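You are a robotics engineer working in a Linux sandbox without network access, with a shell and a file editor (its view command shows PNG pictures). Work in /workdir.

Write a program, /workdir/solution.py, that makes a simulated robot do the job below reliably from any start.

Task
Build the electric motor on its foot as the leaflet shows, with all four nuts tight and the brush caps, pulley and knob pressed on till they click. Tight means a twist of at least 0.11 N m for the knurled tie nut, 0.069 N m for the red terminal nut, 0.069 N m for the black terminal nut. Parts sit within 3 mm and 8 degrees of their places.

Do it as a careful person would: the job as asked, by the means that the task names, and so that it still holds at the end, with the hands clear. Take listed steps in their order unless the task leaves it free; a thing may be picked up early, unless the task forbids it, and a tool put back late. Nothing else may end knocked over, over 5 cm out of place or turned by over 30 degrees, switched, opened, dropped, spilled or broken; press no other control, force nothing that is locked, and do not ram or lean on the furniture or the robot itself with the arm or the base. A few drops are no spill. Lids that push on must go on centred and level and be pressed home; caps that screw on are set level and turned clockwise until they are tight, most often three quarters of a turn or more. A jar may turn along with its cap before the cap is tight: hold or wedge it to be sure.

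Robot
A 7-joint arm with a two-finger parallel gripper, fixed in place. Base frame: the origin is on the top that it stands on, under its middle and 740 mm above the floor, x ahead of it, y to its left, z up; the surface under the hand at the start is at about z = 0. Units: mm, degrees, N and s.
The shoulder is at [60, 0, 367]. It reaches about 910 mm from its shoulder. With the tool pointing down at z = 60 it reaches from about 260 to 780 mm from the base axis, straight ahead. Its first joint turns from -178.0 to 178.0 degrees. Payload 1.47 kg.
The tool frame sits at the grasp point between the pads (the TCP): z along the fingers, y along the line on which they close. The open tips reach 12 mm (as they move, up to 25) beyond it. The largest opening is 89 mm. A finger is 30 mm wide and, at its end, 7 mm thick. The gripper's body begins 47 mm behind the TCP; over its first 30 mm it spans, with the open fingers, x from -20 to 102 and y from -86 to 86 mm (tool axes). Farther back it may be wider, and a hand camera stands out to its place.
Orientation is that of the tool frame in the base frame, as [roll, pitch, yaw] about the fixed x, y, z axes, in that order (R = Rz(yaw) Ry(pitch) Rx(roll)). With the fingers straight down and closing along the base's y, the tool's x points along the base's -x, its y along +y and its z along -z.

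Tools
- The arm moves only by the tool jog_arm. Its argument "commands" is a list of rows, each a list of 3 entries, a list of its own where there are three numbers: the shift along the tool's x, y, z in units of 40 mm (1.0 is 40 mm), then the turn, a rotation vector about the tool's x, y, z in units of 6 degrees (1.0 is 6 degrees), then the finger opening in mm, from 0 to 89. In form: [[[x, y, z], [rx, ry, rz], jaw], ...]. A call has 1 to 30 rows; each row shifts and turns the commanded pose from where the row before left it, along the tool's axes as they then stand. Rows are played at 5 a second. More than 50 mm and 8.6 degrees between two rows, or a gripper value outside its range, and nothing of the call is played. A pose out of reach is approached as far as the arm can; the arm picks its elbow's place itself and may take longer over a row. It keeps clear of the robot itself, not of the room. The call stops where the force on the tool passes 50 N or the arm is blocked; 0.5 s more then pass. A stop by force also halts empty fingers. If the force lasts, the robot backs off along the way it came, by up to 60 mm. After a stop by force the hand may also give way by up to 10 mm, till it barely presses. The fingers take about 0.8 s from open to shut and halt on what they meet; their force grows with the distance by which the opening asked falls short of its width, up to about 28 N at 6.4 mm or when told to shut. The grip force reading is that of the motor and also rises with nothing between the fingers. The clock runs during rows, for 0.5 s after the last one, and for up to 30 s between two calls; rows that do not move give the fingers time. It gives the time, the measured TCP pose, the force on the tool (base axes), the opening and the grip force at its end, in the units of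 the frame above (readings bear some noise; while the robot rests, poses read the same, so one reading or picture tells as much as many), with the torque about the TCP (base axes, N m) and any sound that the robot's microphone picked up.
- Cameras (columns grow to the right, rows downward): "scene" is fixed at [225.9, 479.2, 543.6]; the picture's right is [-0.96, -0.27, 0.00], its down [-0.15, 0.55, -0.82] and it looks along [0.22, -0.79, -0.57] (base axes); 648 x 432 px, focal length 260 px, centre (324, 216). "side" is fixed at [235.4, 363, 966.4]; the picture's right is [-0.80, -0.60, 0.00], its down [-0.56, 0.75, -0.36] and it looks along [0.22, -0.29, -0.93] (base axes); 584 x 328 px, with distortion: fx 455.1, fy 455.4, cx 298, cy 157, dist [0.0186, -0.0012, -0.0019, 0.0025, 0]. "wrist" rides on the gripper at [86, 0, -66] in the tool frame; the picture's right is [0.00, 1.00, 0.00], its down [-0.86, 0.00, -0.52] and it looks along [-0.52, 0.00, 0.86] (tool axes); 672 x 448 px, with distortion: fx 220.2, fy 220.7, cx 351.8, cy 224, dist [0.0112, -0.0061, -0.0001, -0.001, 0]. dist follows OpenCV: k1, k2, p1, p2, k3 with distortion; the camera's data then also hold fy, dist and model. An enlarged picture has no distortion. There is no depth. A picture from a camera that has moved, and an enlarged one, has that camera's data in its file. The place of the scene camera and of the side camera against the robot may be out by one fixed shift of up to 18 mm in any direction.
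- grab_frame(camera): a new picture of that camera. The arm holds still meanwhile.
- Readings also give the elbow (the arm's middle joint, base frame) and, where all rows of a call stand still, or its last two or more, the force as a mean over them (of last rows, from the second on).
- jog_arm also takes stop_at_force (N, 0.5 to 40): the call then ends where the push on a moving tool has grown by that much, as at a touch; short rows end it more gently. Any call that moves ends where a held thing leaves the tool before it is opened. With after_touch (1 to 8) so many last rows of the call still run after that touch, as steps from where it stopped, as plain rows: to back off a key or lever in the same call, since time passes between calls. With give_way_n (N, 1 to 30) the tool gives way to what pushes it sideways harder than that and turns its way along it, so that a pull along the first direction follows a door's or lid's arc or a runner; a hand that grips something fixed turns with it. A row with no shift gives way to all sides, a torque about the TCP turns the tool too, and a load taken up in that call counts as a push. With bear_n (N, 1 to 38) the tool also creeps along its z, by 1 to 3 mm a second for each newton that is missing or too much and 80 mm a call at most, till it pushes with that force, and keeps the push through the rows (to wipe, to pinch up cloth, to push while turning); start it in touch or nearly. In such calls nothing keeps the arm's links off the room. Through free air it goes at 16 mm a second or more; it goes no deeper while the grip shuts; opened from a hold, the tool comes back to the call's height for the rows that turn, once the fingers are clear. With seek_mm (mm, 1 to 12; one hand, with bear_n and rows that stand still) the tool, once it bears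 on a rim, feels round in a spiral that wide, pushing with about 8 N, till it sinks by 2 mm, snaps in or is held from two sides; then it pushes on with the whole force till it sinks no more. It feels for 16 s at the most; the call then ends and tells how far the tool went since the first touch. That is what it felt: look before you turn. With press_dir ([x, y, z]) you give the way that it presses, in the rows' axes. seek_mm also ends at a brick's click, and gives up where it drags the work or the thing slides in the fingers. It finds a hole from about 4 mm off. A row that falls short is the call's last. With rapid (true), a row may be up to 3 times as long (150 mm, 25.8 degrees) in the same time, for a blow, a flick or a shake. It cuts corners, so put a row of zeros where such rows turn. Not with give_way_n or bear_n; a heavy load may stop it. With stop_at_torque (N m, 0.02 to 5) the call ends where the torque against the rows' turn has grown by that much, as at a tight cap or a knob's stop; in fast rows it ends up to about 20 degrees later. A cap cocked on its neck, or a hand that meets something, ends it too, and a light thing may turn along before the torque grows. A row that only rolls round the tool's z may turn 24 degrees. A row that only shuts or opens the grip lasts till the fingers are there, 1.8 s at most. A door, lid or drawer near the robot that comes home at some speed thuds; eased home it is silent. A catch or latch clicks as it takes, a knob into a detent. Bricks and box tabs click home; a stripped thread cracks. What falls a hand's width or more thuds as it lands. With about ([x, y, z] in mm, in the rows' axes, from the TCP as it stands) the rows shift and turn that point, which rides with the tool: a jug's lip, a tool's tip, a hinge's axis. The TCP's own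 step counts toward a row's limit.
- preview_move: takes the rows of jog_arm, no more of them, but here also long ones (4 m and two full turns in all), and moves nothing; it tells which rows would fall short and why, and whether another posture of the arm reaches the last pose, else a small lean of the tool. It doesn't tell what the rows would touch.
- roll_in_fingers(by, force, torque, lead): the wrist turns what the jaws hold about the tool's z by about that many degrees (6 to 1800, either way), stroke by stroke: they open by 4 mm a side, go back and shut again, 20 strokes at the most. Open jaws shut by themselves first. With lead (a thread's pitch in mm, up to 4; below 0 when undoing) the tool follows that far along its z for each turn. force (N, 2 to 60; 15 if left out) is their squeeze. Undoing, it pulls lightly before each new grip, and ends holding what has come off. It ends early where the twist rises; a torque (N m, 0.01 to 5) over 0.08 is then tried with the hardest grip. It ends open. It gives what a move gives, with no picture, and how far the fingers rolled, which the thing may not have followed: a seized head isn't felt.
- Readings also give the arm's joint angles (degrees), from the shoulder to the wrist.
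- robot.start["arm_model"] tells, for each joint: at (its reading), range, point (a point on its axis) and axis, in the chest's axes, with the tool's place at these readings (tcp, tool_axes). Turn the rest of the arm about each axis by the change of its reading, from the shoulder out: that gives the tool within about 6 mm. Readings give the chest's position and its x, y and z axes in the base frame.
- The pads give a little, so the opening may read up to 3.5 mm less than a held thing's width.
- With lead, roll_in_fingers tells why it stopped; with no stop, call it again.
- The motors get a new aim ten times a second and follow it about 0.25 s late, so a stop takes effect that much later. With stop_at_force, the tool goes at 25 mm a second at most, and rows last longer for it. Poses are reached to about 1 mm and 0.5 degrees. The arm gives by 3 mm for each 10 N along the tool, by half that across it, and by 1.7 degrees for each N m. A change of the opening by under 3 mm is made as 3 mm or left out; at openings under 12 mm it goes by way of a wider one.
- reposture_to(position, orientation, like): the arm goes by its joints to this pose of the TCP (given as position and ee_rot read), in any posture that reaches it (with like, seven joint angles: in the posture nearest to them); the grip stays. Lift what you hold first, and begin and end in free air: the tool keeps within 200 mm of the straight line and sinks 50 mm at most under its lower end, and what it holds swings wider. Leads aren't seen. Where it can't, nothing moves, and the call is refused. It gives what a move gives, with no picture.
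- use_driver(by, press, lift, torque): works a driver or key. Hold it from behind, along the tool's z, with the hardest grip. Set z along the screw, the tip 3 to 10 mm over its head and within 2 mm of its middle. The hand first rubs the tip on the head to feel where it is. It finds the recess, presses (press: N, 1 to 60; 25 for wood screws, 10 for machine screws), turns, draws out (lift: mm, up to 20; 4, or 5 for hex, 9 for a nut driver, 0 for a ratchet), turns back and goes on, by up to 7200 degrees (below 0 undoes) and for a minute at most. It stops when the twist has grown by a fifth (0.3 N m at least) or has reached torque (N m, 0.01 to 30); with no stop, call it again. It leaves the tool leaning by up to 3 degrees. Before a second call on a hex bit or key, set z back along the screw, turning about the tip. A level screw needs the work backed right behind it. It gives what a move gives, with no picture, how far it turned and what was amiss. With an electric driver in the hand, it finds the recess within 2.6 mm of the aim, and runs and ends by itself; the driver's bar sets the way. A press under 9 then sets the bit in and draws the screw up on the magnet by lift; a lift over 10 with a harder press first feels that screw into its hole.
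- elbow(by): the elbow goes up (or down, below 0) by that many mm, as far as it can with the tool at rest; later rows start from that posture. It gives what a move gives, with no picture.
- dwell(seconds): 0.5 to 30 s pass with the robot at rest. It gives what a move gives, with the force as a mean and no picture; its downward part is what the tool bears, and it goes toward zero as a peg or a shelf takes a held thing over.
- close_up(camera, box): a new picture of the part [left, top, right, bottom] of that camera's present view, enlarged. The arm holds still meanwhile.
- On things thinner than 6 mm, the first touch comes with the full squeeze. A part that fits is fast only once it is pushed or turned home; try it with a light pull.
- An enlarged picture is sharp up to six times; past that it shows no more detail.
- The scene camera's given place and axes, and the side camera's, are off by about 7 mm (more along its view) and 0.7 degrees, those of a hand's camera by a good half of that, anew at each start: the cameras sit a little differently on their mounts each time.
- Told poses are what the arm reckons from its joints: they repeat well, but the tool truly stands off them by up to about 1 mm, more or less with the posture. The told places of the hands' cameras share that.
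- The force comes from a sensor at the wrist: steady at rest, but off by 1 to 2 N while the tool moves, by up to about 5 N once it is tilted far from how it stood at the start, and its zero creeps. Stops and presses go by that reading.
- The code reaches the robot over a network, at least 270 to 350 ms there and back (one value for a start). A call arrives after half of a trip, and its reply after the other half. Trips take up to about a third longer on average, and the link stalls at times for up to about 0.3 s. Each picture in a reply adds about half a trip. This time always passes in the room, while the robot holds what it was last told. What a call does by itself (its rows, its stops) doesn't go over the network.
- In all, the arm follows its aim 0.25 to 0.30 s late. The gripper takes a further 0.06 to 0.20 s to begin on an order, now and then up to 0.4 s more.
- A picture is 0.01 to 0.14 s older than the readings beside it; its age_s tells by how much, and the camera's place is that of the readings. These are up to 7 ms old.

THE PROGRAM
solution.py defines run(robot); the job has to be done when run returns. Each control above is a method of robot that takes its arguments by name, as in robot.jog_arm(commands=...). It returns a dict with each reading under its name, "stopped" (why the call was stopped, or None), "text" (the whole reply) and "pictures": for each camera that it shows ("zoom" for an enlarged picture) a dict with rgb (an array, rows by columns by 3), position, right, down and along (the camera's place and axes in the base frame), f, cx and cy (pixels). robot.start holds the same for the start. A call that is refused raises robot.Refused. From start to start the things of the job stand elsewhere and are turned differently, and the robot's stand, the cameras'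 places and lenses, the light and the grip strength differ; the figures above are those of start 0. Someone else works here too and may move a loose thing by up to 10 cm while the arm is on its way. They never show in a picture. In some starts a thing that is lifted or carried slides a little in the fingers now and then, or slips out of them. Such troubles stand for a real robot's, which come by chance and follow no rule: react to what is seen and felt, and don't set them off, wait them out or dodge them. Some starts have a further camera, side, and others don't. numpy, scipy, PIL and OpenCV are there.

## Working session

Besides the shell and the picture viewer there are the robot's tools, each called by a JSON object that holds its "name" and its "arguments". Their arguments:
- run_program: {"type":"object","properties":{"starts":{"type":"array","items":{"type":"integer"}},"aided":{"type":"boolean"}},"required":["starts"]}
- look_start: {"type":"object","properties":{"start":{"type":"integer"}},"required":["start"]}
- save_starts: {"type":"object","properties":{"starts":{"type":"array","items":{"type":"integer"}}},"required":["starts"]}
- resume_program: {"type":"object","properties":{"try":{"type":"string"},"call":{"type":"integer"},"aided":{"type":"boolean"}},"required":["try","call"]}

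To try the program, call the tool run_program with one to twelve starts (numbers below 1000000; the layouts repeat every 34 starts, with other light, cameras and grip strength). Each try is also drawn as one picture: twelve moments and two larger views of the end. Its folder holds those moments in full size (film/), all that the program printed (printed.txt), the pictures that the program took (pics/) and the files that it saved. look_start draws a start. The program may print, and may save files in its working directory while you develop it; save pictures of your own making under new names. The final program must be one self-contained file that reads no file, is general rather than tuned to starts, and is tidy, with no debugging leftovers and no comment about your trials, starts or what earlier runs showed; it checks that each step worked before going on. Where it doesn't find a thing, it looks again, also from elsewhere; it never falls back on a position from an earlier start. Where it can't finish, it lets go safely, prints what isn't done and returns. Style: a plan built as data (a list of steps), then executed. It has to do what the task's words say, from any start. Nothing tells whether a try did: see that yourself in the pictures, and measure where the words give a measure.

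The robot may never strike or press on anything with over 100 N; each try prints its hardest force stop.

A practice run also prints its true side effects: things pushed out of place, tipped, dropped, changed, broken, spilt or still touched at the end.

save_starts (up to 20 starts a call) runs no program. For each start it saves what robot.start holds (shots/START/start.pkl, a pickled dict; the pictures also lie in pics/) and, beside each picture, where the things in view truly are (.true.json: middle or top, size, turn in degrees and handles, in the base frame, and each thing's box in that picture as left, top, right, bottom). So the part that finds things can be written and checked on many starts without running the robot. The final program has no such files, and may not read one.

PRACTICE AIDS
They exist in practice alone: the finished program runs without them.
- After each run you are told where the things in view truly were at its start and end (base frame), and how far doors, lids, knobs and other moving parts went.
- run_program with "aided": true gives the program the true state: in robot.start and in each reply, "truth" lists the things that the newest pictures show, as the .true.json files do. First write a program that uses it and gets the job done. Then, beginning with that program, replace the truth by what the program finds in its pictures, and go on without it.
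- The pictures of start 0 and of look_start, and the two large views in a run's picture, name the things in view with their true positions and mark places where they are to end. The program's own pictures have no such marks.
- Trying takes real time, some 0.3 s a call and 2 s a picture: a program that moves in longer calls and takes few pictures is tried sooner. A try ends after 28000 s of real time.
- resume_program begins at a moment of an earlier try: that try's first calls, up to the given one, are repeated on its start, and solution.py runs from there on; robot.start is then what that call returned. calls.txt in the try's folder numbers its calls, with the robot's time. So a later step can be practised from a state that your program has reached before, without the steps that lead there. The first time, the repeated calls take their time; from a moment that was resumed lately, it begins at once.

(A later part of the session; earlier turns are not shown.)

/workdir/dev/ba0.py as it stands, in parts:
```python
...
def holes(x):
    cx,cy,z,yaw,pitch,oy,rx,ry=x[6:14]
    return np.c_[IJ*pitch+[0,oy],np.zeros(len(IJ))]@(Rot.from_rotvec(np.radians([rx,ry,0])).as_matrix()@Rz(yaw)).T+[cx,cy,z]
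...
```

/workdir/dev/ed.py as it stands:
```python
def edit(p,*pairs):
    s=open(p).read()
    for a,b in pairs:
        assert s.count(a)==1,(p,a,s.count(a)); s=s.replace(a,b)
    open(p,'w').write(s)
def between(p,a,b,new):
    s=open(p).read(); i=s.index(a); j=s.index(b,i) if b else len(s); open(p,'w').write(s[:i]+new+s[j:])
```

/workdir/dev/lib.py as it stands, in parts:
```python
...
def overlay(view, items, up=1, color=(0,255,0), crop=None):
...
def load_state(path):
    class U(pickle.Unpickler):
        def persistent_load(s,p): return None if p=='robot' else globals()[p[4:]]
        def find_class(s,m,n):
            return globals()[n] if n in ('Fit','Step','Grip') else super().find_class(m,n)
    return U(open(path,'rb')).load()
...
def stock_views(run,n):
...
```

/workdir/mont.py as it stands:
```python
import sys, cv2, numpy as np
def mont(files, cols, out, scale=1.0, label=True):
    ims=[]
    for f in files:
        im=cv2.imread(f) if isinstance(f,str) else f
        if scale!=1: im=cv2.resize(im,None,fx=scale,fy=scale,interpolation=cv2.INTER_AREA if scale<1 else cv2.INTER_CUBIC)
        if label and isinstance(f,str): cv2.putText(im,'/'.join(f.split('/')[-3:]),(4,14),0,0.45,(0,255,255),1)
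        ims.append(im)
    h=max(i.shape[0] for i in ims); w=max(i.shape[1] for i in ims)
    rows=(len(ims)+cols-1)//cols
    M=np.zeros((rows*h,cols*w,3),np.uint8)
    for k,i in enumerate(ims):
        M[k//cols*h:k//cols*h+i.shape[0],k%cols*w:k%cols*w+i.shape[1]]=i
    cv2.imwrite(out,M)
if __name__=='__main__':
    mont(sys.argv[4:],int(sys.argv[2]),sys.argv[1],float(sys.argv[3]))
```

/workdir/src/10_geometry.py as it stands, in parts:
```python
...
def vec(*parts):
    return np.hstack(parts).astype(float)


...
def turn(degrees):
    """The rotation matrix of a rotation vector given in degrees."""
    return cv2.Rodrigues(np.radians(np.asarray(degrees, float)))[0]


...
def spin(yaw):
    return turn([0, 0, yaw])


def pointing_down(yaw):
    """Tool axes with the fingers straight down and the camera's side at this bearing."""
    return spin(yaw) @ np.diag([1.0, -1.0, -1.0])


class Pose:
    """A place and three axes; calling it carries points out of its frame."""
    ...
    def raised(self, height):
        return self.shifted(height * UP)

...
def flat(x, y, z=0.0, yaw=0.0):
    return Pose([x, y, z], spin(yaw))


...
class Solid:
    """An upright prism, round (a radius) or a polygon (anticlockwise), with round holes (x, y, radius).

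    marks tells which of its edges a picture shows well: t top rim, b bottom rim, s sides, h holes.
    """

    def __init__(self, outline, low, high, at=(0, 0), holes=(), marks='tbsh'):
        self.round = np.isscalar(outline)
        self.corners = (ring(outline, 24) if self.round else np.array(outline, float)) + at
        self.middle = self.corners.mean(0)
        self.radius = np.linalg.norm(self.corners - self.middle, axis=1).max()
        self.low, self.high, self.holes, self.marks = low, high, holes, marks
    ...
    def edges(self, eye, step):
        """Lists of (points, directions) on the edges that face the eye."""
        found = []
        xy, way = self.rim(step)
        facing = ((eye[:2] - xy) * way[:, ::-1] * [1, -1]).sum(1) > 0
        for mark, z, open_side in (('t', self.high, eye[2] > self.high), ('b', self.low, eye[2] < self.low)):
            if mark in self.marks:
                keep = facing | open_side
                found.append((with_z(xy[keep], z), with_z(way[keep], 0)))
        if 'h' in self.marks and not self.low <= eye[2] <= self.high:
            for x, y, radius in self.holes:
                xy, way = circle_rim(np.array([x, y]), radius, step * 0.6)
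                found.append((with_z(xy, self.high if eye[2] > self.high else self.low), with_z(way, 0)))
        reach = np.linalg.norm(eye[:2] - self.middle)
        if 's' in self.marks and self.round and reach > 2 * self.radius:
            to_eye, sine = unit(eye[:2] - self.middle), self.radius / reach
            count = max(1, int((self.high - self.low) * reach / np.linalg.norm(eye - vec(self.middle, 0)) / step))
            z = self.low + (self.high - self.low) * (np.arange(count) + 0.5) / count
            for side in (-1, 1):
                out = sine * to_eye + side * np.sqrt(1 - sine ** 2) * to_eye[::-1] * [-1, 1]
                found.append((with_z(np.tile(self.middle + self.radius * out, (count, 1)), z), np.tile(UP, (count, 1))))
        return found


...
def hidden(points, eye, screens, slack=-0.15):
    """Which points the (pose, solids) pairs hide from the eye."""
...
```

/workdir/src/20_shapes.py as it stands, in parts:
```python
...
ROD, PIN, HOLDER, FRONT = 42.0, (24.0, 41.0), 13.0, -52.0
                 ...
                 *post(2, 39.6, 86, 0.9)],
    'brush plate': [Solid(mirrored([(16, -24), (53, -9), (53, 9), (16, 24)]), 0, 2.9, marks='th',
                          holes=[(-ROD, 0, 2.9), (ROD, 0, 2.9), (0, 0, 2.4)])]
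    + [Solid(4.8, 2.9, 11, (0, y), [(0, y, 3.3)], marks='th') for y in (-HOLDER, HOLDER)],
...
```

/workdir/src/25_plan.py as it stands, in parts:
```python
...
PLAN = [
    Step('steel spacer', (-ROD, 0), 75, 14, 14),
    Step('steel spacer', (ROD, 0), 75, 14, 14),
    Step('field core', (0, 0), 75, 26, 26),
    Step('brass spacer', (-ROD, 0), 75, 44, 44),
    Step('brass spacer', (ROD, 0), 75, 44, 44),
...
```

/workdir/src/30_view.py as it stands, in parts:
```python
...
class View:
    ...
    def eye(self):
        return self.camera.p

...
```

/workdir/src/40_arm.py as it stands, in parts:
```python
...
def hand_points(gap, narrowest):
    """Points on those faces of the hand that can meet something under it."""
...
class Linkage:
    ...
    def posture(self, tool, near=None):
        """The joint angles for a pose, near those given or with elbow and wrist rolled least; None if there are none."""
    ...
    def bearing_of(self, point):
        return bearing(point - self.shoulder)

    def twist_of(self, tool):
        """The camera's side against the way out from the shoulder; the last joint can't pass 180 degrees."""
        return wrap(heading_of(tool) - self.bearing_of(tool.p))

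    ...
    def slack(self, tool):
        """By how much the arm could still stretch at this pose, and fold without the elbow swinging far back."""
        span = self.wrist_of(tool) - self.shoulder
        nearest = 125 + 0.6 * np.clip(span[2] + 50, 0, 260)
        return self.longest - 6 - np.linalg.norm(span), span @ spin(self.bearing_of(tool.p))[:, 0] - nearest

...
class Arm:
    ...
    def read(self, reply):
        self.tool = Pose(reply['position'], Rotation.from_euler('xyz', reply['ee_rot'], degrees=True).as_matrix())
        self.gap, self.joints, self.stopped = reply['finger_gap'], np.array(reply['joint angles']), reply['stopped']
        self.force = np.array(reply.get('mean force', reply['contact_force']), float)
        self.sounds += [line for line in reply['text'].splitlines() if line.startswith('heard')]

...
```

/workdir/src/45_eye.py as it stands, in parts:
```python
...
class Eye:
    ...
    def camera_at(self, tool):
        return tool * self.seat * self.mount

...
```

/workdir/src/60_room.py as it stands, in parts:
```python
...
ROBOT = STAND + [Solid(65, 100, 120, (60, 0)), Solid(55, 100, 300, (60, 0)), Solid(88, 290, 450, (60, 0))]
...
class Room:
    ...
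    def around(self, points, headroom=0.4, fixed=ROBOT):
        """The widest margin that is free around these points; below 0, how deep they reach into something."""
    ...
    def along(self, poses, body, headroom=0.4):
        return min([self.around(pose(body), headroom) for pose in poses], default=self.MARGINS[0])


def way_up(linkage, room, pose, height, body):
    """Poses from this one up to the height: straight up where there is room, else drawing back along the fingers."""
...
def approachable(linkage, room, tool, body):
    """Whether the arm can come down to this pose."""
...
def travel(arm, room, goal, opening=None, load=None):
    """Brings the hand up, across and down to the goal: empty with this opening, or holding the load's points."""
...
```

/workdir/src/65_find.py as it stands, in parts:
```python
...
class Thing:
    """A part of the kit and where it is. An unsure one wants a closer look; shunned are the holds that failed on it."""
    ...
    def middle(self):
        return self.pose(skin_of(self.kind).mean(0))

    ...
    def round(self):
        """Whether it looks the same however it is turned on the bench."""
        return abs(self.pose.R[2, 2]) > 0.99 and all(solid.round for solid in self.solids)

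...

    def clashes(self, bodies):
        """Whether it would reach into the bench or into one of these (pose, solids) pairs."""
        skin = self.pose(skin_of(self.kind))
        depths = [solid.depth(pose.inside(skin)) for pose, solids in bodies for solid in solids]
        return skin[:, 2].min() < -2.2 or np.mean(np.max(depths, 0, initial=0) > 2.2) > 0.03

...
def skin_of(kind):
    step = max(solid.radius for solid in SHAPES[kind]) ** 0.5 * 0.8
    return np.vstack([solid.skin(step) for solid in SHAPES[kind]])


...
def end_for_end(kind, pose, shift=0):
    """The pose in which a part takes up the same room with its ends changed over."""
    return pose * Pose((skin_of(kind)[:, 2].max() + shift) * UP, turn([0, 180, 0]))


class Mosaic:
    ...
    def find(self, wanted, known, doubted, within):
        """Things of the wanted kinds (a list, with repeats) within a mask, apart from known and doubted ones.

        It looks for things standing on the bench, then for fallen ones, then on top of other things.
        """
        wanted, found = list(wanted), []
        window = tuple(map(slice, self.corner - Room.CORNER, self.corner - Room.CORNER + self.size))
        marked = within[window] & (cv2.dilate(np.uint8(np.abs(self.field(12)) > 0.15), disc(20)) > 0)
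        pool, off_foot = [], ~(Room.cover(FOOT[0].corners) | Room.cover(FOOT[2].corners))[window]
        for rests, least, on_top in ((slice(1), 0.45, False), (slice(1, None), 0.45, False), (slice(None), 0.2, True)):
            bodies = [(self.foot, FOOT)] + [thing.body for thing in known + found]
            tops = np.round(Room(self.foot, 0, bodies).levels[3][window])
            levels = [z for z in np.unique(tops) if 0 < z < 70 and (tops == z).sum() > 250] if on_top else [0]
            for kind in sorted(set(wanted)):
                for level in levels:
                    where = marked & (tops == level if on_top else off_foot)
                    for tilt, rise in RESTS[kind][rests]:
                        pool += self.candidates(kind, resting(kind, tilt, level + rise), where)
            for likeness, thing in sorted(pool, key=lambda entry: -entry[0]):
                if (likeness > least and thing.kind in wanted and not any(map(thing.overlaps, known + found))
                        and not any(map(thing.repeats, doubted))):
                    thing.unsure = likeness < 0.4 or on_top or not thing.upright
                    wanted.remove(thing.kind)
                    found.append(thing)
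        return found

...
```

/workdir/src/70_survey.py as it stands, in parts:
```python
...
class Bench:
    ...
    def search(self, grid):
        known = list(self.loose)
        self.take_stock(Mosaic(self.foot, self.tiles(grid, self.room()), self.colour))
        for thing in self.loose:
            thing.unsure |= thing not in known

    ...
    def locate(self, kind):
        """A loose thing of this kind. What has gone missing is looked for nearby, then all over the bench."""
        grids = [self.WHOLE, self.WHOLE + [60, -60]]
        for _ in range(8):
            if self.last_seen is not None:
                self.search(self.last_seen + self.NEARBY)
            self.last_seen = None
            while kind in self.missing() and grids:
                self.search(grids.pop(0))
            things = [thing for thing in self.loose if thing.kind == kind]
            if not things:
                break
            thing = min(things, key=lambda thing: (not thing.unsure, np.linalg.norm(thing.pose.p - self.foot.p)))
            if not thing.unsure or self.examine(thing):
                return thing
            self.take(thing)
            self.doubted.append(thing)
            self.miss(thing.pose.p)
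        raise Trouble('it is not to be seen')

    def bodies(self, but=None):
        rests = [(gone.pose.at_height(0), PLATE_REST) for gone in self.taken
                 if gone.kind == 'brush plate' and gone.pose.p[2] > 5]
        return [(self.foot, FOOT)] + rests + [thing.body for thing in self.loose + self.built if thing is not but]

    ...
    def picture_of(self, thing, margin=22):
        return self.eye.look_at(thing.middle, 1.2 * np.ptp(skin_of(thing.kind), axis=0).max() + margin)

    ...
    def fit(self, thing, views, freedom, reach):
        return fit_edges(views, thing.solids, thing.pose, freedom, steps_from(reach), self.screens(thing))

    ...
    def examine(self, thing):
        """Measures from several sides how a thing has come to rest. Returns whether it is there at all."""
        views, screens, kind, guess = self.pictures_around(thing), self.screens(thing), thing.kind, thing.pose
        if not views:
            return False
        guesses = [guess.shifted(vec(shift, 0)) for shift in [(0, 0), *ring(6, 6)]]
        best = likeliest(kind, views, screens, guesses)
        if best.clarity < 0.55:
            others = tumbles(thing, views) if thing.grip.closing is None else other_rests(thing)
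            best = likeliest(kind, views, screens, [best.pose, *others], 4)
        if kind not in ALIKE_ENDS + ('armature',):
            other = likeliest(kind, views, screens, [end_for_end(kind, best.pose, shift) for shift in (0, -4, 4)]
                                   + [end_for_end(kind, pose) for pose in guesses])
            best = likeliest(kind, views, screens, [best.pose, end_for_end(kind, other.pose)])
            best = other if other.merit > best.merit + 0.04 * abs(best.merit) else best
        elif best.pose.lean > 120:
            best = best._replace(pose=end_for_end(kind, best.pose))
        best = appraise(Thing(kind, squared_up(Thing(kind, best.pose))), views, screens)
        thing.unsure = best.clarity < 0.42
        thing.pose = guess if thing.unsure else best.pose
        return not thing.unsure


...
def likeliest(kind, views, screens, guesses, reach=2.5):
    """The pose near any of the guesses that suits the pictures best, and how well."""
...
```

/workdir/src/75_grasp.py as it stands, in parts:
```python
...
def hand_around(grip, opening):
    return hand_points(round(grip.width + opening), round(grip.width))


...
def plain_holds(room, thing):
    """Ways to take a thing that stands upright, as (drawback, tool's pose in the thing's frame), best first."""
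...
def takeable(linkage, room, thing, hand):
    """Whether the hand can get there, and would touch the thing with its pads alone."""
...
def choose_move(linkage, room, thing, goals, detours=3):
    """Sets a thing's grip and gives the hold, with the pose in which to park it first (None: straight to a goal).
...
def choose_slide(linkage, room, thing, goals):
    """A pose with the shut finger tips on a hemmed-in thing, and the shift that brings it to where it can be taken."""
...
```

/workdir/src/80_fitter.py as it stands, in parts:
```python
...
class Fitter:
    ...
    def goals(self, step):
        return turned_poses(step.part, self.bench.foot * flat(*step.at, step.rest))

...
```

View /workdir/v/a.png

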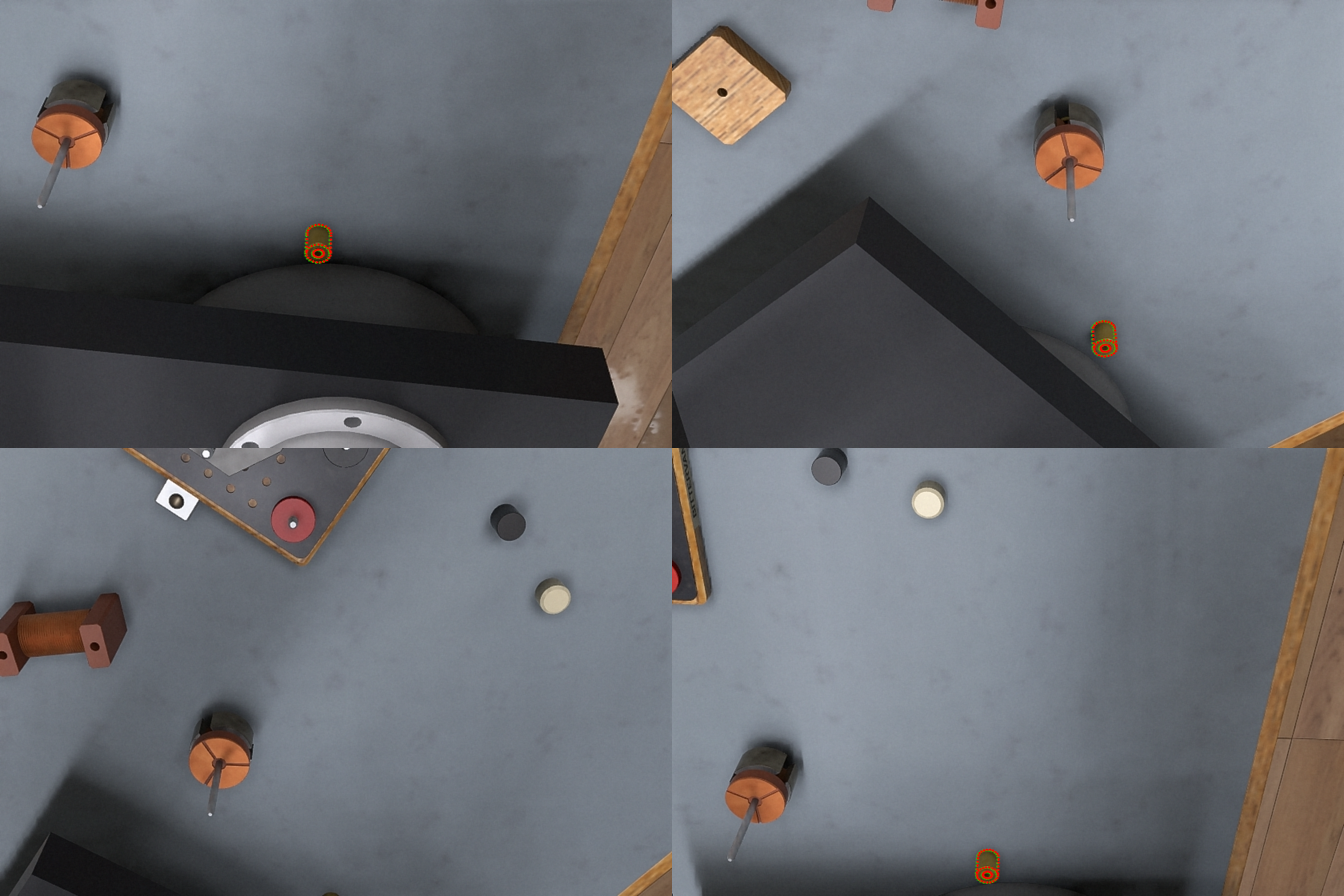

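```bash
cd /workdir && python3 - <<'P'
exec(open('/workdir/dev/ed.py').read())
p='src/70_survey.py'
between(p,'    def pictures_around(self, thing):','    def fit(self','''    def stance_for(self, room, point, twist):
        """The nearest pose with room for the hand from which the camera, on this side of it, sees a point."""
        linkage, body = self.arm.linkage, hand_points(40, 40)
        for height in range(55, 260, 20):
            for lean in (0, 25, -25, 45, -45, -60):
                axes = spin(linkage.bearing_of(point)) @ turn([0, -lean, 0]) @ pointing_down(twist)
                tool = Pose(point - height * axes[:, 2], axes)
                if (min(linkage.slack(tool)) > 4 and room.around(tool(body), 10) >= 6
                        and not hidden(point[None], self.eye.camera_at(tool).p, [(Pose(), ROBOT)])[0]
                        and approachable(linkage, room, tool, body)):
                    return tool
        return None

    def pictures_around(self, thing):
        """Close-ups of a thing from up to three sides."""
        room, views = self.room(), []
        top = vec(thing.middle[:2], thing.pose(skin_of(thing.kind))[:, 2].max())
        for stance in filter(None, [self.stance_for(room, top, twist) for twist in (110, 0, -110)]):
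            try:
                travel(self.arm, room, stance, 40)
            except Trouble as trouble:
                print(f'A look is left out: {trouble}.')
                continue
            views.append(self.picture_of(thing, 30))
        return views

''')
P
cat > /tmp/a.py <<'P'
exec(open('/workdir/dev/lib.py').read())
import time
f=load_state('runs/046_start183/state_3.pkl')['f']; b=f.bench; L=f.linkage; step=PLAN[3]
b.loose=[t for t in b.loose if not(t.kind=='brass spacer' and t.pose.p[1]<100)]
for xy in [(132.3,21.6),(125,70),(135,-60),(150,22),(130,130),(100,230),(60,210),(0,225)]:
    th=Thing('brass spacer',flat(*xy,0)); b.loose.append(th); room=b.room(); top=th.pose([0,0,16])
    S=[b.stance_for(room,top,tw) for tw in (110,0,-110)]
    room=b.room(th); m=choose_move(L,room,th,f.goals(step))
    print(xy,[s and (s.p.round().tolist(),round(180-s.lean)) for s in S],m and (round(180-m[0].lean),round(L.twist_of(th.pose*m[0])),m[1] is not None,room.around((th.pose*m[0])(hand_around(th.grip,14))),L.posture(th.pose*m[0]).round()))
    if not m:
        try: t,s=choose_slide(L,room,th,f.goals(step)); print('   slide',t.p,180-t.lean,s)
        except Trouble: print('   no slide')
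    b.loose.remove(th)
P
python3 /tmp/a.py
```

```text
(132.3, 21.6) [([197.0, 41.0, 83.0], 45), ([170.0, 33.0, 55.0], 45), ([197.0, 41.0, 83.0], 45)] None
   slide [140.41  22.36  44.77] 40.0 [19.83  2.61  0.  ]
(125, 70) [([228.0, 181.0, 104.0], 60), ([164.0, 112.0, 138.0], 25), ([164.0, 112.0, 138.0], 25)] None
   no slide
(135, -60) [([180.0, -96.0, 138.0], 25), ([180.0, -96.0, 138.0], 25), ([276.0, -173.0, 196.0], 45)] (36, 36, False, 3, array([ -8.,  20., -10., 169., -17.,  27.,  -1.]))
(150, 22) [([188.0, 31.0, 55.0], 45), ([173.0, 28.0, 66.0], 25), ([188.0, 31.0, 55.0], 45)] (28, -13, False, 6, array([  2.,  16.,   6., 175.,   7.,  18.,   1.]))
(130, 130) [([226.0, 309.0, 134.0], 60), ([157.0, 180.0, 138.0], 25), ([157.0, 180.0, 138.0], 25)] (36, -59, False, 0, array([ 23.,  21.,  14., 164.,  33.,  30.,   3.]))
(100, 230) [([109.0, 282.0, 69.0], 45), ([104.0, 253.0, 66.0], 25), ([109.0, 282.0, 69.0], 45)] (28, 10, False, 6, array([ 85.,  24.,  -2., 149.,  -5.,  35.,  -3.]))
(60, 210) [([60.0, 277.0, 83.0], 45), ([60.0, 249.0, 55.0], 45), ([60.0, 277.0, 83.0], 45)] (36, 0, False, 0, array([ 90.,  27.,   0., 146.,   0.,  44.,   0.]))
(0, 225) [([-14.0, 276.0, 69.0], 45), ([-10.0, 263.0, 55.0], 45), ([-10.0, 263.0, 55.0], 45)] (36, -15, False, 12, array([ 97.,  28.,   2., 142.,   7.,  46.,   4.]))
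```

```bash
cd /workdir && cat > /tmp/b.py <<'P'
exec(open('/workdir/dev/lib.py').read())
f=load_state('runs/046_start183/state_3.pkl')['f']; b=f.bench; L=f.linkage; step=PLAN[3]
b.loose=[t for t in b.loose if not(t.kind=='brass spacer' and t.pose.p[1]<100)]
th=Thing('brass spacer',flat(132.3,21.6,0)); room=b.room(); body=hand_around(th.grip,14)
best={}
for d,h in plain_holds(room,th):
    t=th.pose*h; key=round(d,1),int(np.sign(h.R[2,0])); m=room.around(t(body)); sl=min(L.slack(t)+L.slack(t.raised(25)))
    if sl>-3 and (key not in best or m>best[key][0]): best[key]=(m,sl,t,h)
for k,(m,sl,t,h) in best.items():
    way=way_up(L,room,t,t.p[2]+120,body)
    print(k,'lean',round(180-t.lean),'tw',round(L.twist_of(t)),'m %.1f sl %.0f'%(m,sl),'post',L.posture(t) is not None and L.posture(t).round(),'way %.1f'%room.along(way,body),takeable(L,room,th,h))
print(L.limits.tolist())
P
python3 /tmp/b.py
```

```text
(14.0, 1) lean 28 tw -177 m -44.3 sl 4 post False way -44.3 False
(14.0, -1) lean 28 tw -16 m -7.4 sl -1 post False way -4.2 False
(18.0, 1) lean 36 tw -140 m -19.9 sl -1 post False way -17.4 False
(18.0, -1) lean 36 tw -15 m -0.2 sl 35 post [  3.  19.   4. 171.   6.  26.   0.] way 1.5 True
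(22.5, 1) lean 45 tw 174 m -2.3 sl 80 post False way 3.0 False
(22.5, -1) lean 45 tw -15 m -2.4 sl 74 post [  3.  26.   3. 162.   5.  37.   1.] way 6.0 True
(27.0, 1) lean 54 tw 173 m 6.0 sl 116 post False way 12.0 False
(27.5, 1) lean 54 tw 166 m 6.0 sl 112 post False way 12.0 False
(30.0, 1) lean 60 tw 166 m 6.0 sl 132 post False way 12.0 False
(30.5, 1) lean 60 tw 163 m 6.0 sl 129 post False way 12.0 False
[[-175.0, 175.0], [-116.0, 118.0], [-175.0, 175.0], [-3.0, 181.0], [-175.0, 175.0], [-95.0, 178.0], [-175.0, 175.0]]
```

```bash
cd /workdir && ls runs/046_start179/o | sed -n 33,43p; python3 - <<'P'
import cv2,glob,numpy as np
F=[sorted(glob.glob('/workdir/runs/046_start179/o/%03d*'%i))[0] for i in (33,34,35,41,42,43)]
I=[cv2.resize(cv2.imread(f),(504,336)) for f in F]
cv2.imwrite('/workdir/v/a.png',np.vstack([np.hstack(I[:3]),np.hstack(I[3:])]))
P
for s in 178 180 181 182; do echo == $s; grep -E "TROUBLE|EXAMINE|SLIDE|grip none|PARK|SAB|stock" runs/046_start$s/trace.txt | cut -c1-170 | head -24; done
```

```text
033_brush_plate_examine.jpg
034_brush_plate_examine.jpg
035_brush_plate_examine.jpg
036_brush_plate_pick.jpg
037_brush_plate_pick.jpg
038_brush_plate_carry.jpg
039_brush_plate_carry.jpg
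040_brush_plate_carry.jpg
041_brush_plate_examine.jpg
042_brush_plate_examine.jpg
043_brush_plate_examine.jpg
== 178
#94 t124 stock missing [] low []
#239 t454 SAB brush plate
#252 t479 TROUBLE the way is blocked in plan_route travel carry [154.  87.  42.] 48.0 None
#252 t479 SAB failed the way is blocked
#255 t487 TROUBLE the hand has no room at its place in insert set_part carry_out [154.  87. 180.] 48.0 None
#258 t492 TROUBLE the hand has no room at its place in insert set_part carry_out [152.  88. 214.] 48.0 None
#283 t545   EXAMINE brush plate False o035 views 3 clarity 0.04 at [  97.57 -180.     53.01] lean 90.0 was [  97.57 -180.     53.01] 90.0 paint 0.03
#299 t575 stock missing [] low []
#311 t599   EXAMINE brush plate True o038 views 3 clarity 0.58 at [ 171.84 -179.9     8.03] lean 0.0 was [ 171.88 -179.79    9.  ] 0.0 paint 0.62
#338 t701 TROUBLE it does not go on in thread insert set_part [ 0. -0. 83.] 48.8 stopped in row 3: the force on the tool changed by as much as was asked; the commanded po
#358 t762 TROUBLE it does not go on in thread insert set_part [ 0. -0. 83.] 48.0 stopped in row 3: the force on the tool changed by as much as was asked; the commanded po
#382 t802   EXAMINE brush plate True o046 views 3 clarity 0.56 at [-319.42  200.54    8.11] lean 0.0 was [-320.  200.    0.] 0.0 paint 0.72
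#424 t911   EXAMINE brush plate True o053 views 3 clarity 0.51 at [-0.17 -0.27 64.13] lean 0.0 was [ 0.  0. 60.] 0.0 paint 0.66
#424 t911 TROUBLE it does not sit at its place in check insert set_part [  0.  -0. 126.] 40.5 None
#438 t948   EXAMINE brush plate True o056 views 3 clarity 0.51 at [-0.21 -0.17 63.92] lean 0.0 was [-0.17 -0.27 64.13] 0.0 paint 0.69
#462 t1032 TROUBLE it does not go on in thread insert set_part [ 0. -1. 84.] 48.0 stopped in row 4: the force on the tool changed by as much as was asked; the commanded p
#483 t1089 TROUBLE it does not go on in thread insert set_part [ 0. -0. 84.] 48.0 stopped in row 4: the force on the tool changed by as much as was asked; the commanded p
#507 t1130   EXAMINE brush plate True o064 views 3 clarity 0.59 at [  39.66 -260.34    7.88] lean 0.0 was [  40. -260.    0.] 0.0 paint 0.63
#533 t1218 TROUBLE it does not go on in thread insert set_part [-0. -0. 84.] 48.0 stopped in row 4: the force on the tool changed by as much as was asked; the commanded p
#551 t1285 TROUBLE it does not go on in thread insert set_part [-0. -0. 84.] 48.0 stopped in row 4: the force on the tool changed by as much as was asked; the commanded p
#575 t1324   EXAMINE brush plate True o072 views 3 clarity 0.59 at [-178.93  -80.5     8.16] lean 0.0 was [-180.  -80.    0.] 0.0 paint 0.6
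#599 t1411 TROUBLE it does not go on in thread insert set_part [ 1. -1. 84.] 48.0 stopped in row 4: the force on the tool changed by as much as was asked; the commanded p
#618 t1474 TROUBLE it does not go on in thread insert set_part [ 1. -1. 84.] 48.0 stopped in row 4: the force on the tool changed by as much as was asked; the commanded p
#642 t1514   EXAMINE brush plate True o080 views 3 clarity 0.59 at [-159.62 -260.44    7.94] lean 0.0 was [-160. -260.    0.] 0.0 paint 0.63
== 180
#94 t141 stock missing [] low []
#98 t173 TROUBLE it is not where it was in pick set_part carry_out [ -47. -100.   63.] 28.0 None
#116 t201 stock missing [] low []
#128 t225   EXAMINE steel spacer True o004 views 3 clarity 0.71 at [-139.97  -75.01    0.  ] lean 0.0 was [-139.83  -75.32    0.  ] 0.0 paint 0.84
#276 t550 SAB brush plate
#282 t566 TROUBLE the fingers met something in close_on pick _tip [163. -76.  35.] 62.4 stopped in row 10: the force on the tool changed by as much as was asked; the comm
#282 t566 SAB failed the fingers met something
#300 t598 stock missing [] low [('brush plate', [178.0, -78.0, 9.0], 0)]
#312 t622   EXAMINE brush plate True o037 views 3 clarity 0.75 at [178.35 -78.02   8.95] lean 0.0 was [177.73 -77.91   9.  ] 0.0 paint 0.72
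#915 t2334 SAB switch wheel
#949 t2400 stock missing [] low [('switch wheel', [205.0, 78.0, 12.0], 180)]
#961 t2428   EXAMINE switch wheel True o090 views 3 clarity 0.53 at [204.96  78.61  12.  ] lean 180.0 was [205.    78.11  12.  ] 180.0 paint 0.78
#981 t2476 SAB flipped
#981 t2476 SAB done [240. 120.  12.] 180.0
#997 t2499 stock missing [] low [('switch wheel', [241.0, 120.0, 12.0], 180)]
#1009 t2526   EXAMINE switch wheel True o096 views 3 clarity 0.54 at [240.17 120.17  12.  ] lean 180.0 was [240.5  119.73  12.  ] 180.0 paint 0.73
#1009 t2526   grip switch wheel at [240. 120.  12.] tilt 180 lean 180 world 0 twist 10 margin 12 touch 2.75 PARK [299. 199.  13.] tilt 137 fall 0.0
#1041 t2609   EXAMINE switch wheel True o102 views 3 clarity 0.59 at [300.82 197.4   13.28] lean 134.9 was [299.31 198.81  13.41] 137.0 paint 0.42
#1041 t2609   grip switch wheel at [301. 197.  13.] tilt 135 lean 115 world 20 twist -30 margin 6 touch 2.75 PARK [299. 198.  17.] tilt 66 fall 2.55
#1058 t2648   gauge carry switch wheel o105 rise -3.5 clarity 0.6 SLIDE
#1075 t2685   EXAMINE switch wheel True o108 views 3 clarity 0.55 at [295.16 189.17   0.  ] lean 0.0 was [296.28 189.64   0.  ] 0.0 paint 0.47
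== 181
#94 t127 stock missing [] low []
#232 t431 TROUBLE the arm was held up on its way in swing travel carry [-44.   4. 174.] 0.0 the held thing left the tool; the commanded pose is now the measured one
#250 t458 stock missing [] low [('armature', [-145.0, 2.0, 1.0], 35)]
#262 t503   EXAMINE armature False o029 views 3 clarity 0.08 at [-144.6     1.77    1.14] lean 35.0 was [-144.6     1.77    1.14] 35.0 paint 0.19
#278 t536 stock missing [] low [('armature', [-187.0, -1.0, 1.0], 35)]
#290 t576   EXAMINE armature False o032 views 3 clarity 0.11 at [-187.38   -0.6     1.14] lean 35.0 was [-187.38   -0.6     1.14] 35.0 paint 0.19
#306 t610 stock missing [] low [('armature', [-195.0, -9.0, 1.0], 35)]
#318 t649   EXAMINE armature False o035 views 3 clarity 0.13 at [-194.93   -9.45    1.14] lean 35.0 was [-194.93   -9.45    1.14] 35.0 paint 0.63
#334 t681 stock missing [] low [('armature', [-21.0, 74.0, 18.0], 90)]
#346 t719   EXAMINE armature False o038 views 3 clarity 0.0 at [-21.26  73.79  17.92] lean 90.0 was [-21.26  73.79  17.92] 90.0 paint 0.51
#362 t757 stock missing [] low [('armature', [-53.0, 59.0, 31.0], 90)]
#374 t803   EXAMINE armature False o041 views 3 clarity 0.0 at [-52.99  59.11  30.92] lean 90.0 was [-52.99  59.11  30.92] 90.0 paint 0.45
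#390 t842 stock missing [] low [('armature', [90.0, -34.0, 18.0], 90)]
#402 t887   EXAMINE armature False o044 views 3 clarity 0.0 at [ 90.35 -34.44  17.92] lean 90.0 was [ 90.35 -34.44  17.92] 90.0 paint 0.33
#418 t922 stock missing [] low [('armature', [85.0, -50.0, 18.0], 90)]
#430 t966   EXAMINE armature False o047 views 3 clarity 0.0 at [ 84.65 -49.83  17.92] lean 90.0 was [ 84.65 -49.83  17.92] 90.0 paint 0.65
#446 t1003 stock missing [] low [('armature', [58.0, -84.0, 18.0], 90)]
#458 t1049   EXAMINE armature False o050 views 3 clarity 0.0 at [ 58.09 -84.47  17.92] lean 90.0 was [ 58.09 -84.47  17.92] 90.0 paint 0.85
#458 t1049 TROUBLE it is not to be seen in locate set_part carry_out [ 57. -51.  91.] 39.9 None
#476 t1090 stock missing [] low [('armature', [92.0, -47.0, 18.0], 90)]
#488 t1134   EXAMINE armature False o053 views 3 clarity 0.0 at [ 92.4  -46.66  17.92] lean 90.0 was [ 92.4  -46.66  17.92] 90.0 paint 0.74
#504 t1172 stock missing [] low [('armature', [48.0, -84.0, 18.0], 90)]
#516 t1216   EXAMINE armature False o056 views 3 clarity 0.0 at [ 47.72 -84.3   17.92] lean 90.0 was [ 47.72 -84.3   17.92] 90.0 paint 0.77
#532 t1251 stock missing [] low [('armature', [-1.0, 15.0, 62.0], 90)]
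== 182
#90 t125 stock missing [] low []
#227 t423 TROUBLE the arm was held up on its way in go travel carry [-328.  116.  169.] 0.0 stopped in row 4: the held thing left the tool; the commanded pose is now the 
#245 t445 stock missing [] low []
#257 t467   EXAMINE armature True o029 views 3 clarity 0.73 at [-327.78  115.1     0.  ] lean 0.0 was [-328.28  114.82    0.  ] 0.0 paint 0.84
#275 t502 SAB brush plate
#275 t502 SAB cannot
#879 t2144 SAB switch wheel
#914 t2208 stock missing [] low [('switch wheel', [80.0, -152.0, 12.0], 180)]
#926 t2235   EXAMINE switch wheel True o087 views 3 clarity 0.54 at [  80.94 -151.51   12.  ] lean 180.0 was [  80.25 -151.86   12.  ] 180.0 paint 0.65
#947 t2284 SAB flipped
#947 t2284 SAB done [ 120. -160.   12.] 180.0
#963 t2306 stock missing [] low [('switch wheel', [121.0, -160.0, 12.0], 180)]
#975 t2329   EXAMINE switch wheel True o093 views 3 clarity 0.53 at [ 121.19 -160.48   12.  ] lean 180.0 was [ 120.51 -160.42   12.  ] 180.0 paint 0.53
#975 t2329   grip switch wheel at [ 121. -160.   12.] tilt 180 lean 180 world 0 twist 2 margin 12 touch 2.75 PARK [  59. -160.   13.] tilt 137 fall 0.0
#1007 t2411   EXAMINE switch wheel True o099 views 3 clarity 0.59 at [  58.1  -159.38   13.25] lean 134.73 was [  58.62 -160.     13.38] 137.0 paint 0.36
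#1007 t2411   grip switch wheel at [  58. -159.   13.] tilt 135 lean 115 world 20 twist -7 margin 12 touch 2.75 PARK [  58. -160.   14.] tilt 66 fall 0.0
#1022 t2441   gauge carry switch wheel o102 rise -7.0 clarity 0.52 SLIDE
#1039 t2470   EXAMINE switch wheel True o105 views 3 clarity 0.57 at [  47.67 -161.01    0.  ] lean 0.0 was [  48.97 -160.26    0.  ] 0.0 paint 0.42
```

View /workdir/v/a.png

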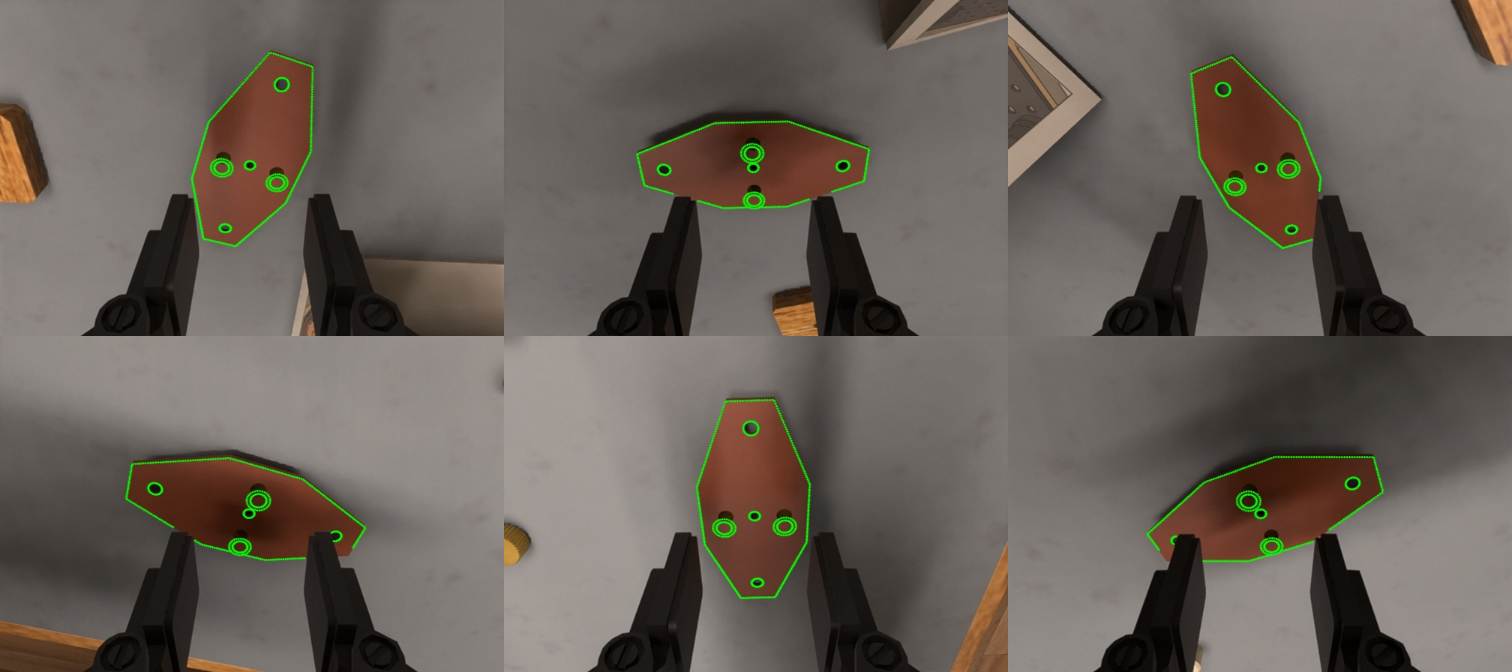

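```bash
cd /workdir && grep -E "TROUBLE|EXAMINE|SLIDE|grip |PARK|SAB|stock" runs/046_start181/trace.txt | cut -c1-170 | sed -n '/armature/p' | tail -36; cat > /tmp/a.py <<'P'
exec(open('/workdir/dev/lib.py').read())
d,V=stock_views('046_start181',2)
ims=[overlay(v,[(t.pose,t.solids,(0,0,255)) for t in d['loose'] if 'arma' in t.kind]) for v in V]
cv2.imwrite('v/a.png',np.vstack([np.hstack(ims[:2]),np.hstack(ims[2:4])]))
P
python3 /tmp/a.py
```

```text
#532 t1251 stock missing [] low [('armature', [-1.0, 15.0, 62.0], 90)]
#544 t1295   EXAMINE armature False o059 views 3 clarity 0.14 at [-0.61 14.94 61.92] lean 90.0 was [-0.61 14.94 61.92] 90.0 paint 0.46
#560 t1331 stock missing [] low [('armature', [89.0, -42.0, 18.0], 90)]
#572 t1377   EXAMINE armature False o062 views 3 clarity 0.0 at [ 89.14 -42.3   17.92] lean 90.0 was [ 89.14 -42.3   17.92] 90.0 paint 0.48
#588 t1416 stock missing [] low [('armature', [78.0, -84.0, 18.0], 90)]
#600 t1458   EXAMINE armature False o065 views 3 clarity 0.0 at [ 77.97 -84.05  17.92] lean 90.0 was [ 77.97 -84.05  17.92] 90.0 paint 0.71
#616 t1495 stock missing [] low [('armature', [51.0, -92.0, 20.0], 90)]
#628 t1536   EXAMINE armature False o068 views 3 clarity 0.0 at [ 51.45 -92.31  19.92] lean 90.0 was [ 51.45 -92.31  19.92] 90.0 paint 0.63
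#644 t1574 stock missing [] low [('armature', [61.0, -84.0, 18.0], 90)]
#656 t1617   EXAMINE armature False o071 views 3 clarity 0.0 at [ 60.82 -84.09  17.92] lean 90.0 was [ 60.82 -84.09  17.92] 90.0 paint 0.8
#672 t1654 stock missing [] low [('armature', [89.0, -53.0, 18.0], 90)]
#684 t1696   EXAMINE armature False o074 views 3 clarity 0.0 at [ 89.47 -53.1   17.92] lean 90.0 was [ 89.47 -53.1   17.92] 90.0 paint 0.7
#702 t1735 stock missing [] low [('armature', [36.0, -84.0, 20.0], 90)]
#714 t1777   EXAMINE armature False o077 views 3 clarity 0.0 at [ 36.21 -84.31  19.92] lean 90.0 was [ 36.21 -84.31  19.92] 90.0 paint 0.6
#730 t1814 stock missing [] low [('armature', [76.0, -61.0, 1.0], 35)]
#742 t1855   EXAMINE armature False o080 views 3 clarity 0.0 at [ 76.48 -60.78   1.14] lean 35.0 was [ 76.48 -60.78   1.14] 35.0 paint 0.46
#758 t1891 stock missing [] low [('armature', [-10.0, 57.0, 31.0], 90)]
#770 t1932   EXAMINE armature False o083 views 3 clarity 0.0 at [-9.54 57.48 30.92] lean 90.0 was [-9.54 57.48 30.92] 90.0 paint 0.41
#786 t1969 stock missing [] low [('armature', [-231.0, 185.0, 18.0], 90)]
#798 t2013   EXAMINE armature False o086 views 3 clarity 0.19 at [-231.11  185.48   17.92] lean 90.0 was [-231.11  185.48   17.92] 90.0 paint 0.62
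#814 t2048 stock missing [] low [('armature', [-89.0, -34.0, 18.0], 90)]
#826 t2081   EXAMINE armature False o089 views 3 clarity 0.0 at [-89.23 -33.63  17.92] lean 90.0 was [-89.23 -33.63  17.92] 90.0 paint 0.26
#842 t2118 stock missing [] low [('armature', [-11.0, 60.0, 31.0], 90)]
#854 t2158   EXAMINE armature False o092 views 3 clarity 0.0 at [-10.58  60.29  30.92] lean 90.0 was [-10.58  60.29  30.92] 90.0 paint 0.5
#870 t2197 stock missing [] low [('armature', [-58.0, 55.0, 32.0], 90)]
#882 t2240   EXAMINE armature False o095 views 3 clarity 0.15 at [-58.36  54.53  31.92] lean 90.0 was [-58.36  54.53  31.92] 90.0 paint 0.59
#898 t2278 stock missing [] low [('armature', [-54.0, 51.0, 32.0], 90)]
#910 t2320   EXAMINE armature False o098 views 3 clarity 0.0 at [-54.4   50.68  31.92] lean 90.0 was [-54.4   50.68  31.92] 90.0 paint 0.43
#928 t2362 stock missing [] low [('armature', [87.0, 40.0, 18.0], 90)]
#940 t2406   EXAMINE armature False o101 views 3 clarity 0.0 at [86.73 39.72 17.92] lean 90.0 was [86.73 39.72 17.92] 90.0 paint 0.43
#956 t2443 stock missing [] low [('armature', [91.0, 2.0, 23.0], 90)]
#968 t2488   EXAMINE armature False o104 views 3 clarity 0.0 at [90.7   1.92 22.92] lean 90.0 was [90.7   1.92 22.92] 90.0 paint 0.35
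#984 t2524 stock missing ['armature'] low []
#1064 t2653 stock missing [] low [('armature', [-543.0, -28.0, 1.0], 35)]
#1076 t2683   EXAMINE armature True o107 views 3 clarity 0.66 at [-541.08  -34.49    1.08] lean 32.89 was [-542.5   -27.61    1.14] 35.0 paint 0.85
#1076 t2683   grip armature at [-541.  -34.    1.] tilt 33 lean 13 world 20 twist 83 margin 0 touch 23.5
```

View /workdir/v/a.png

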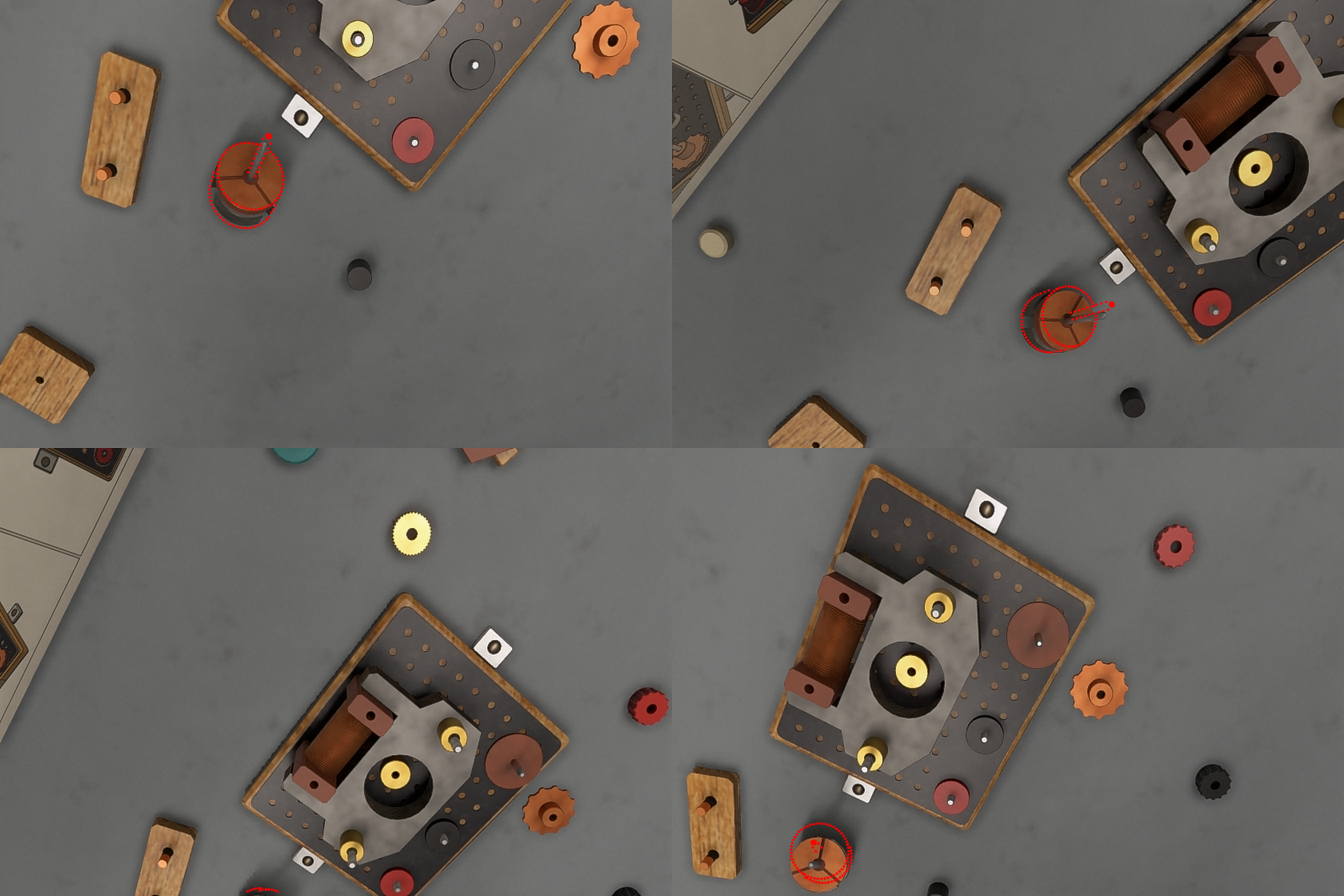

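```bash
cd /workdir && python3 - <<'P'
exec(open('/workdir/dev/ed.py').read())
edit('src/10_geometry.py',("""    marks tells which of its edges a picture shows well: t top rim, b bottom rim, s sides, h holes.""",
"""    marks tells which edges a picture shows well: t top rim, b bottom rim, f rim of the face seen, s sides, h holes."""),
("            if mark in self.marks:\n","            if mark in self.marks or open_side and 'f' in self.marks:\n"))
edit('src/20_shapes.py',("0, 2.9, marks='th',\n                          holes=[(-ROD, 0, 2.9), (ROD, 0, 2.9), (0, 0, 2.4)])]",
"0, 2.9, marks='tfh',\n                          holes=[(-ROD, 0, 2.9), (ROD, 0, 2.9), (0, 0, 2.4), (0, -HOLDER, 3.3), (0, HOLDER, 3.3)])]"))
edit('src/65_find.py',("""                if (likeness > least and thing.kind in wanted and not any(map(thing.overlaps, known + found))
                        and not any(map(thing.repeats, doubted))):""",
"""                if (likeness > least and thing.kind in wanted and not any(map(thing.overlaps, known + found))
                        and not any(map(thing.repeats, doubted)) and not (on_top and thing.clashes(bodies, 5))):"""),
('''    def clashes(self, bodies):
        """Whether it would reach into the bench or into one of these (pose, solids) pairs."""''','''    def clashes(self, bodies, slack=2.2):
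        """Whether it would reach deeper than slack into the bench or into one of these (pose, solids) pairs."""'''),
("skin[:, 2].min() < -2.2 or np.mean(np.max(depths, 0, initial=0) > 2.2) > 0.03","skin[:, 2].min() < -slack or np.mean(np.max(depths, 0, initial=0) > slack) > 0.03"))
edit('src/70_survey.py',("""        for _ in range(8):
            if self.last_seen is not None:
""","""        for attempt in range(9):
            if attempt % 3 == 2 and grids:
                self.search(grids.pop(0))
            elif self.last_seen is not None:
"""),
("if gone.kind == 'brush plate' and gone.pose.p[2] > 5]","if gone.kind == 'brush plate' and gone.upright and gone.pose.p[2] > 5]"),
("""            other = likeliest(kind, views, screens, [end_for_end(kind, best.pose, shift) for shift in (0, -4, 4)]
                                   + [end_for_end(kind, pose) for pose in guesses])""",
"""            turned = [end_for_end(kind, best.pose, shift) for shift in (0, -4, 4, -8)]
            other = likeliest(kind, views, screens, turned + [end_for_end(kind, pose) for pose in guesses])"""))
P
./build.sh; cat dev/e1.py; cat src/30_view.py | sed -n '/def edges/,/def sample/p' | head -40
```

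```text
2154 solution.py
exec(open('/workdir/dev/lib.py').read())
import time
ap=likeliest
for fn in sorted(sum([glob.glob(a) for a in sys.argv[1:]],[])):
    d=load_state(fn); b=Bench.__new__(Bench); th=Thing(d['thing'].kind,d['guess']); b.pictures_around=lambda t:d['views']
    sc=[s for s in d['screens'] if np.linalg.norm(s[0].p-d['guess'].p)>1]; b.screens=lambda t:sc
    L=[]; likeliest=lambda *a:(L.append(ap(*a)),L[-1])[1]
    t=time.time(); r=b.examine(th)
    print(fn[5:-4].replace('start','').replace('examine_',''),th.kind,r,'lean %d->%d'%(d['guess'].lean,th.pose.lean),'FLIP' if th.pose.R[:,2]@d['guess'].R[:,2]<0 else '','d',round(np.linalg.norm(th.middle-Thing(th.kind,d['guess']).middle),1),'low %.1f'%th.pose(skin_of(th.kind))[:,2].min(),'merit',[int(A.merit) for A in L],'cl',[round(float(A.clarity),2) for A in L],'%.0fs'%(time.time()-t),flush=True)
    def edges(self, solids, pose, step, screens=()):
        """Points (in the thing's frame) on its edges in plain sight, and the edges' normals in the picture."""
        eye = pose.inside(self.eye)
        found = [edge for solid in solids for edge in solid.edges(eye, step)]
        points, ways = np.vstack([edge[0] for edge in found]), np.vstack([edge[1] for edge in found])
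        pixels = self.project(pose(points))
        keep = self.holds(pixels, 4) & ~hidden(points, eye, [(Pose(), solids)])
        keep &= ~hidden(pose(points), self.eye, self.screens + list(screens), 0.4)
        along = unit(self.project(pose(points + 0.1 * ways)) - pixels)
        return points[keep], along[keep, ::-1] * [-1, 1]

    def contrast(self, pixels, normals, offsets, blur):
        """The colour step across each edge at these offsets along its normal, smoothed along the edge."""
        along = normals[:, ::-1] * [1, -1]
        line = pixels[:, None] + normals[:, None] * offsets[None, :, None]
        image, step = self.tone(blur), 0
        for slide in (-1.2 * blur, 1.2 * blur):
            centre = line + slide * along[:, None]
            step = step + (self.sample(centre + blur * normals[:, None], image)
                           - self.sample(centre - blur * normals[:, None], image))
        return np.linalg.norm(step, axis=-1) / 2

    def find_edges(self, pixels, normals, reach):
        """For each expected edge, the offset in pixels of the likeliest true one, and its contrast."""
        blur = 1.0 if reach < 9 else 2.0
        offsets = np.arange(-np.ceil(reach) - 1, np.ceil(reach) + 1.1, 0.5 * blur)
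        step = self.contrast(pixels, normals, offsets, blur)
        before, here, after = step[:, :-2], step[:, 1:-1], step[:, 2:]
        merit = ((here >= before) & (here > after)) * np.sqrt(here) * np.exp(-0.7 * (offsets[1:-1] / reach) ** 2)
        rows, best = np.arange(len(pixels)), merit.argmax(1)
        before, here, after = before[rows, best], here[rows, best], after[rows, best]
        between = 0.5 * (before - after) / np.minimum(before + after - 2 * here, -1e-6)
        return offsets[best + 1] + np.clip(between, -1, 1) * 0.5 * blur, here * (merit.max(1) > 0)


Fit = namedtuple('Fit', 'pose support seen')
FAINT = 0.035


def sharpness(view, solids, pose, screens=()):
```

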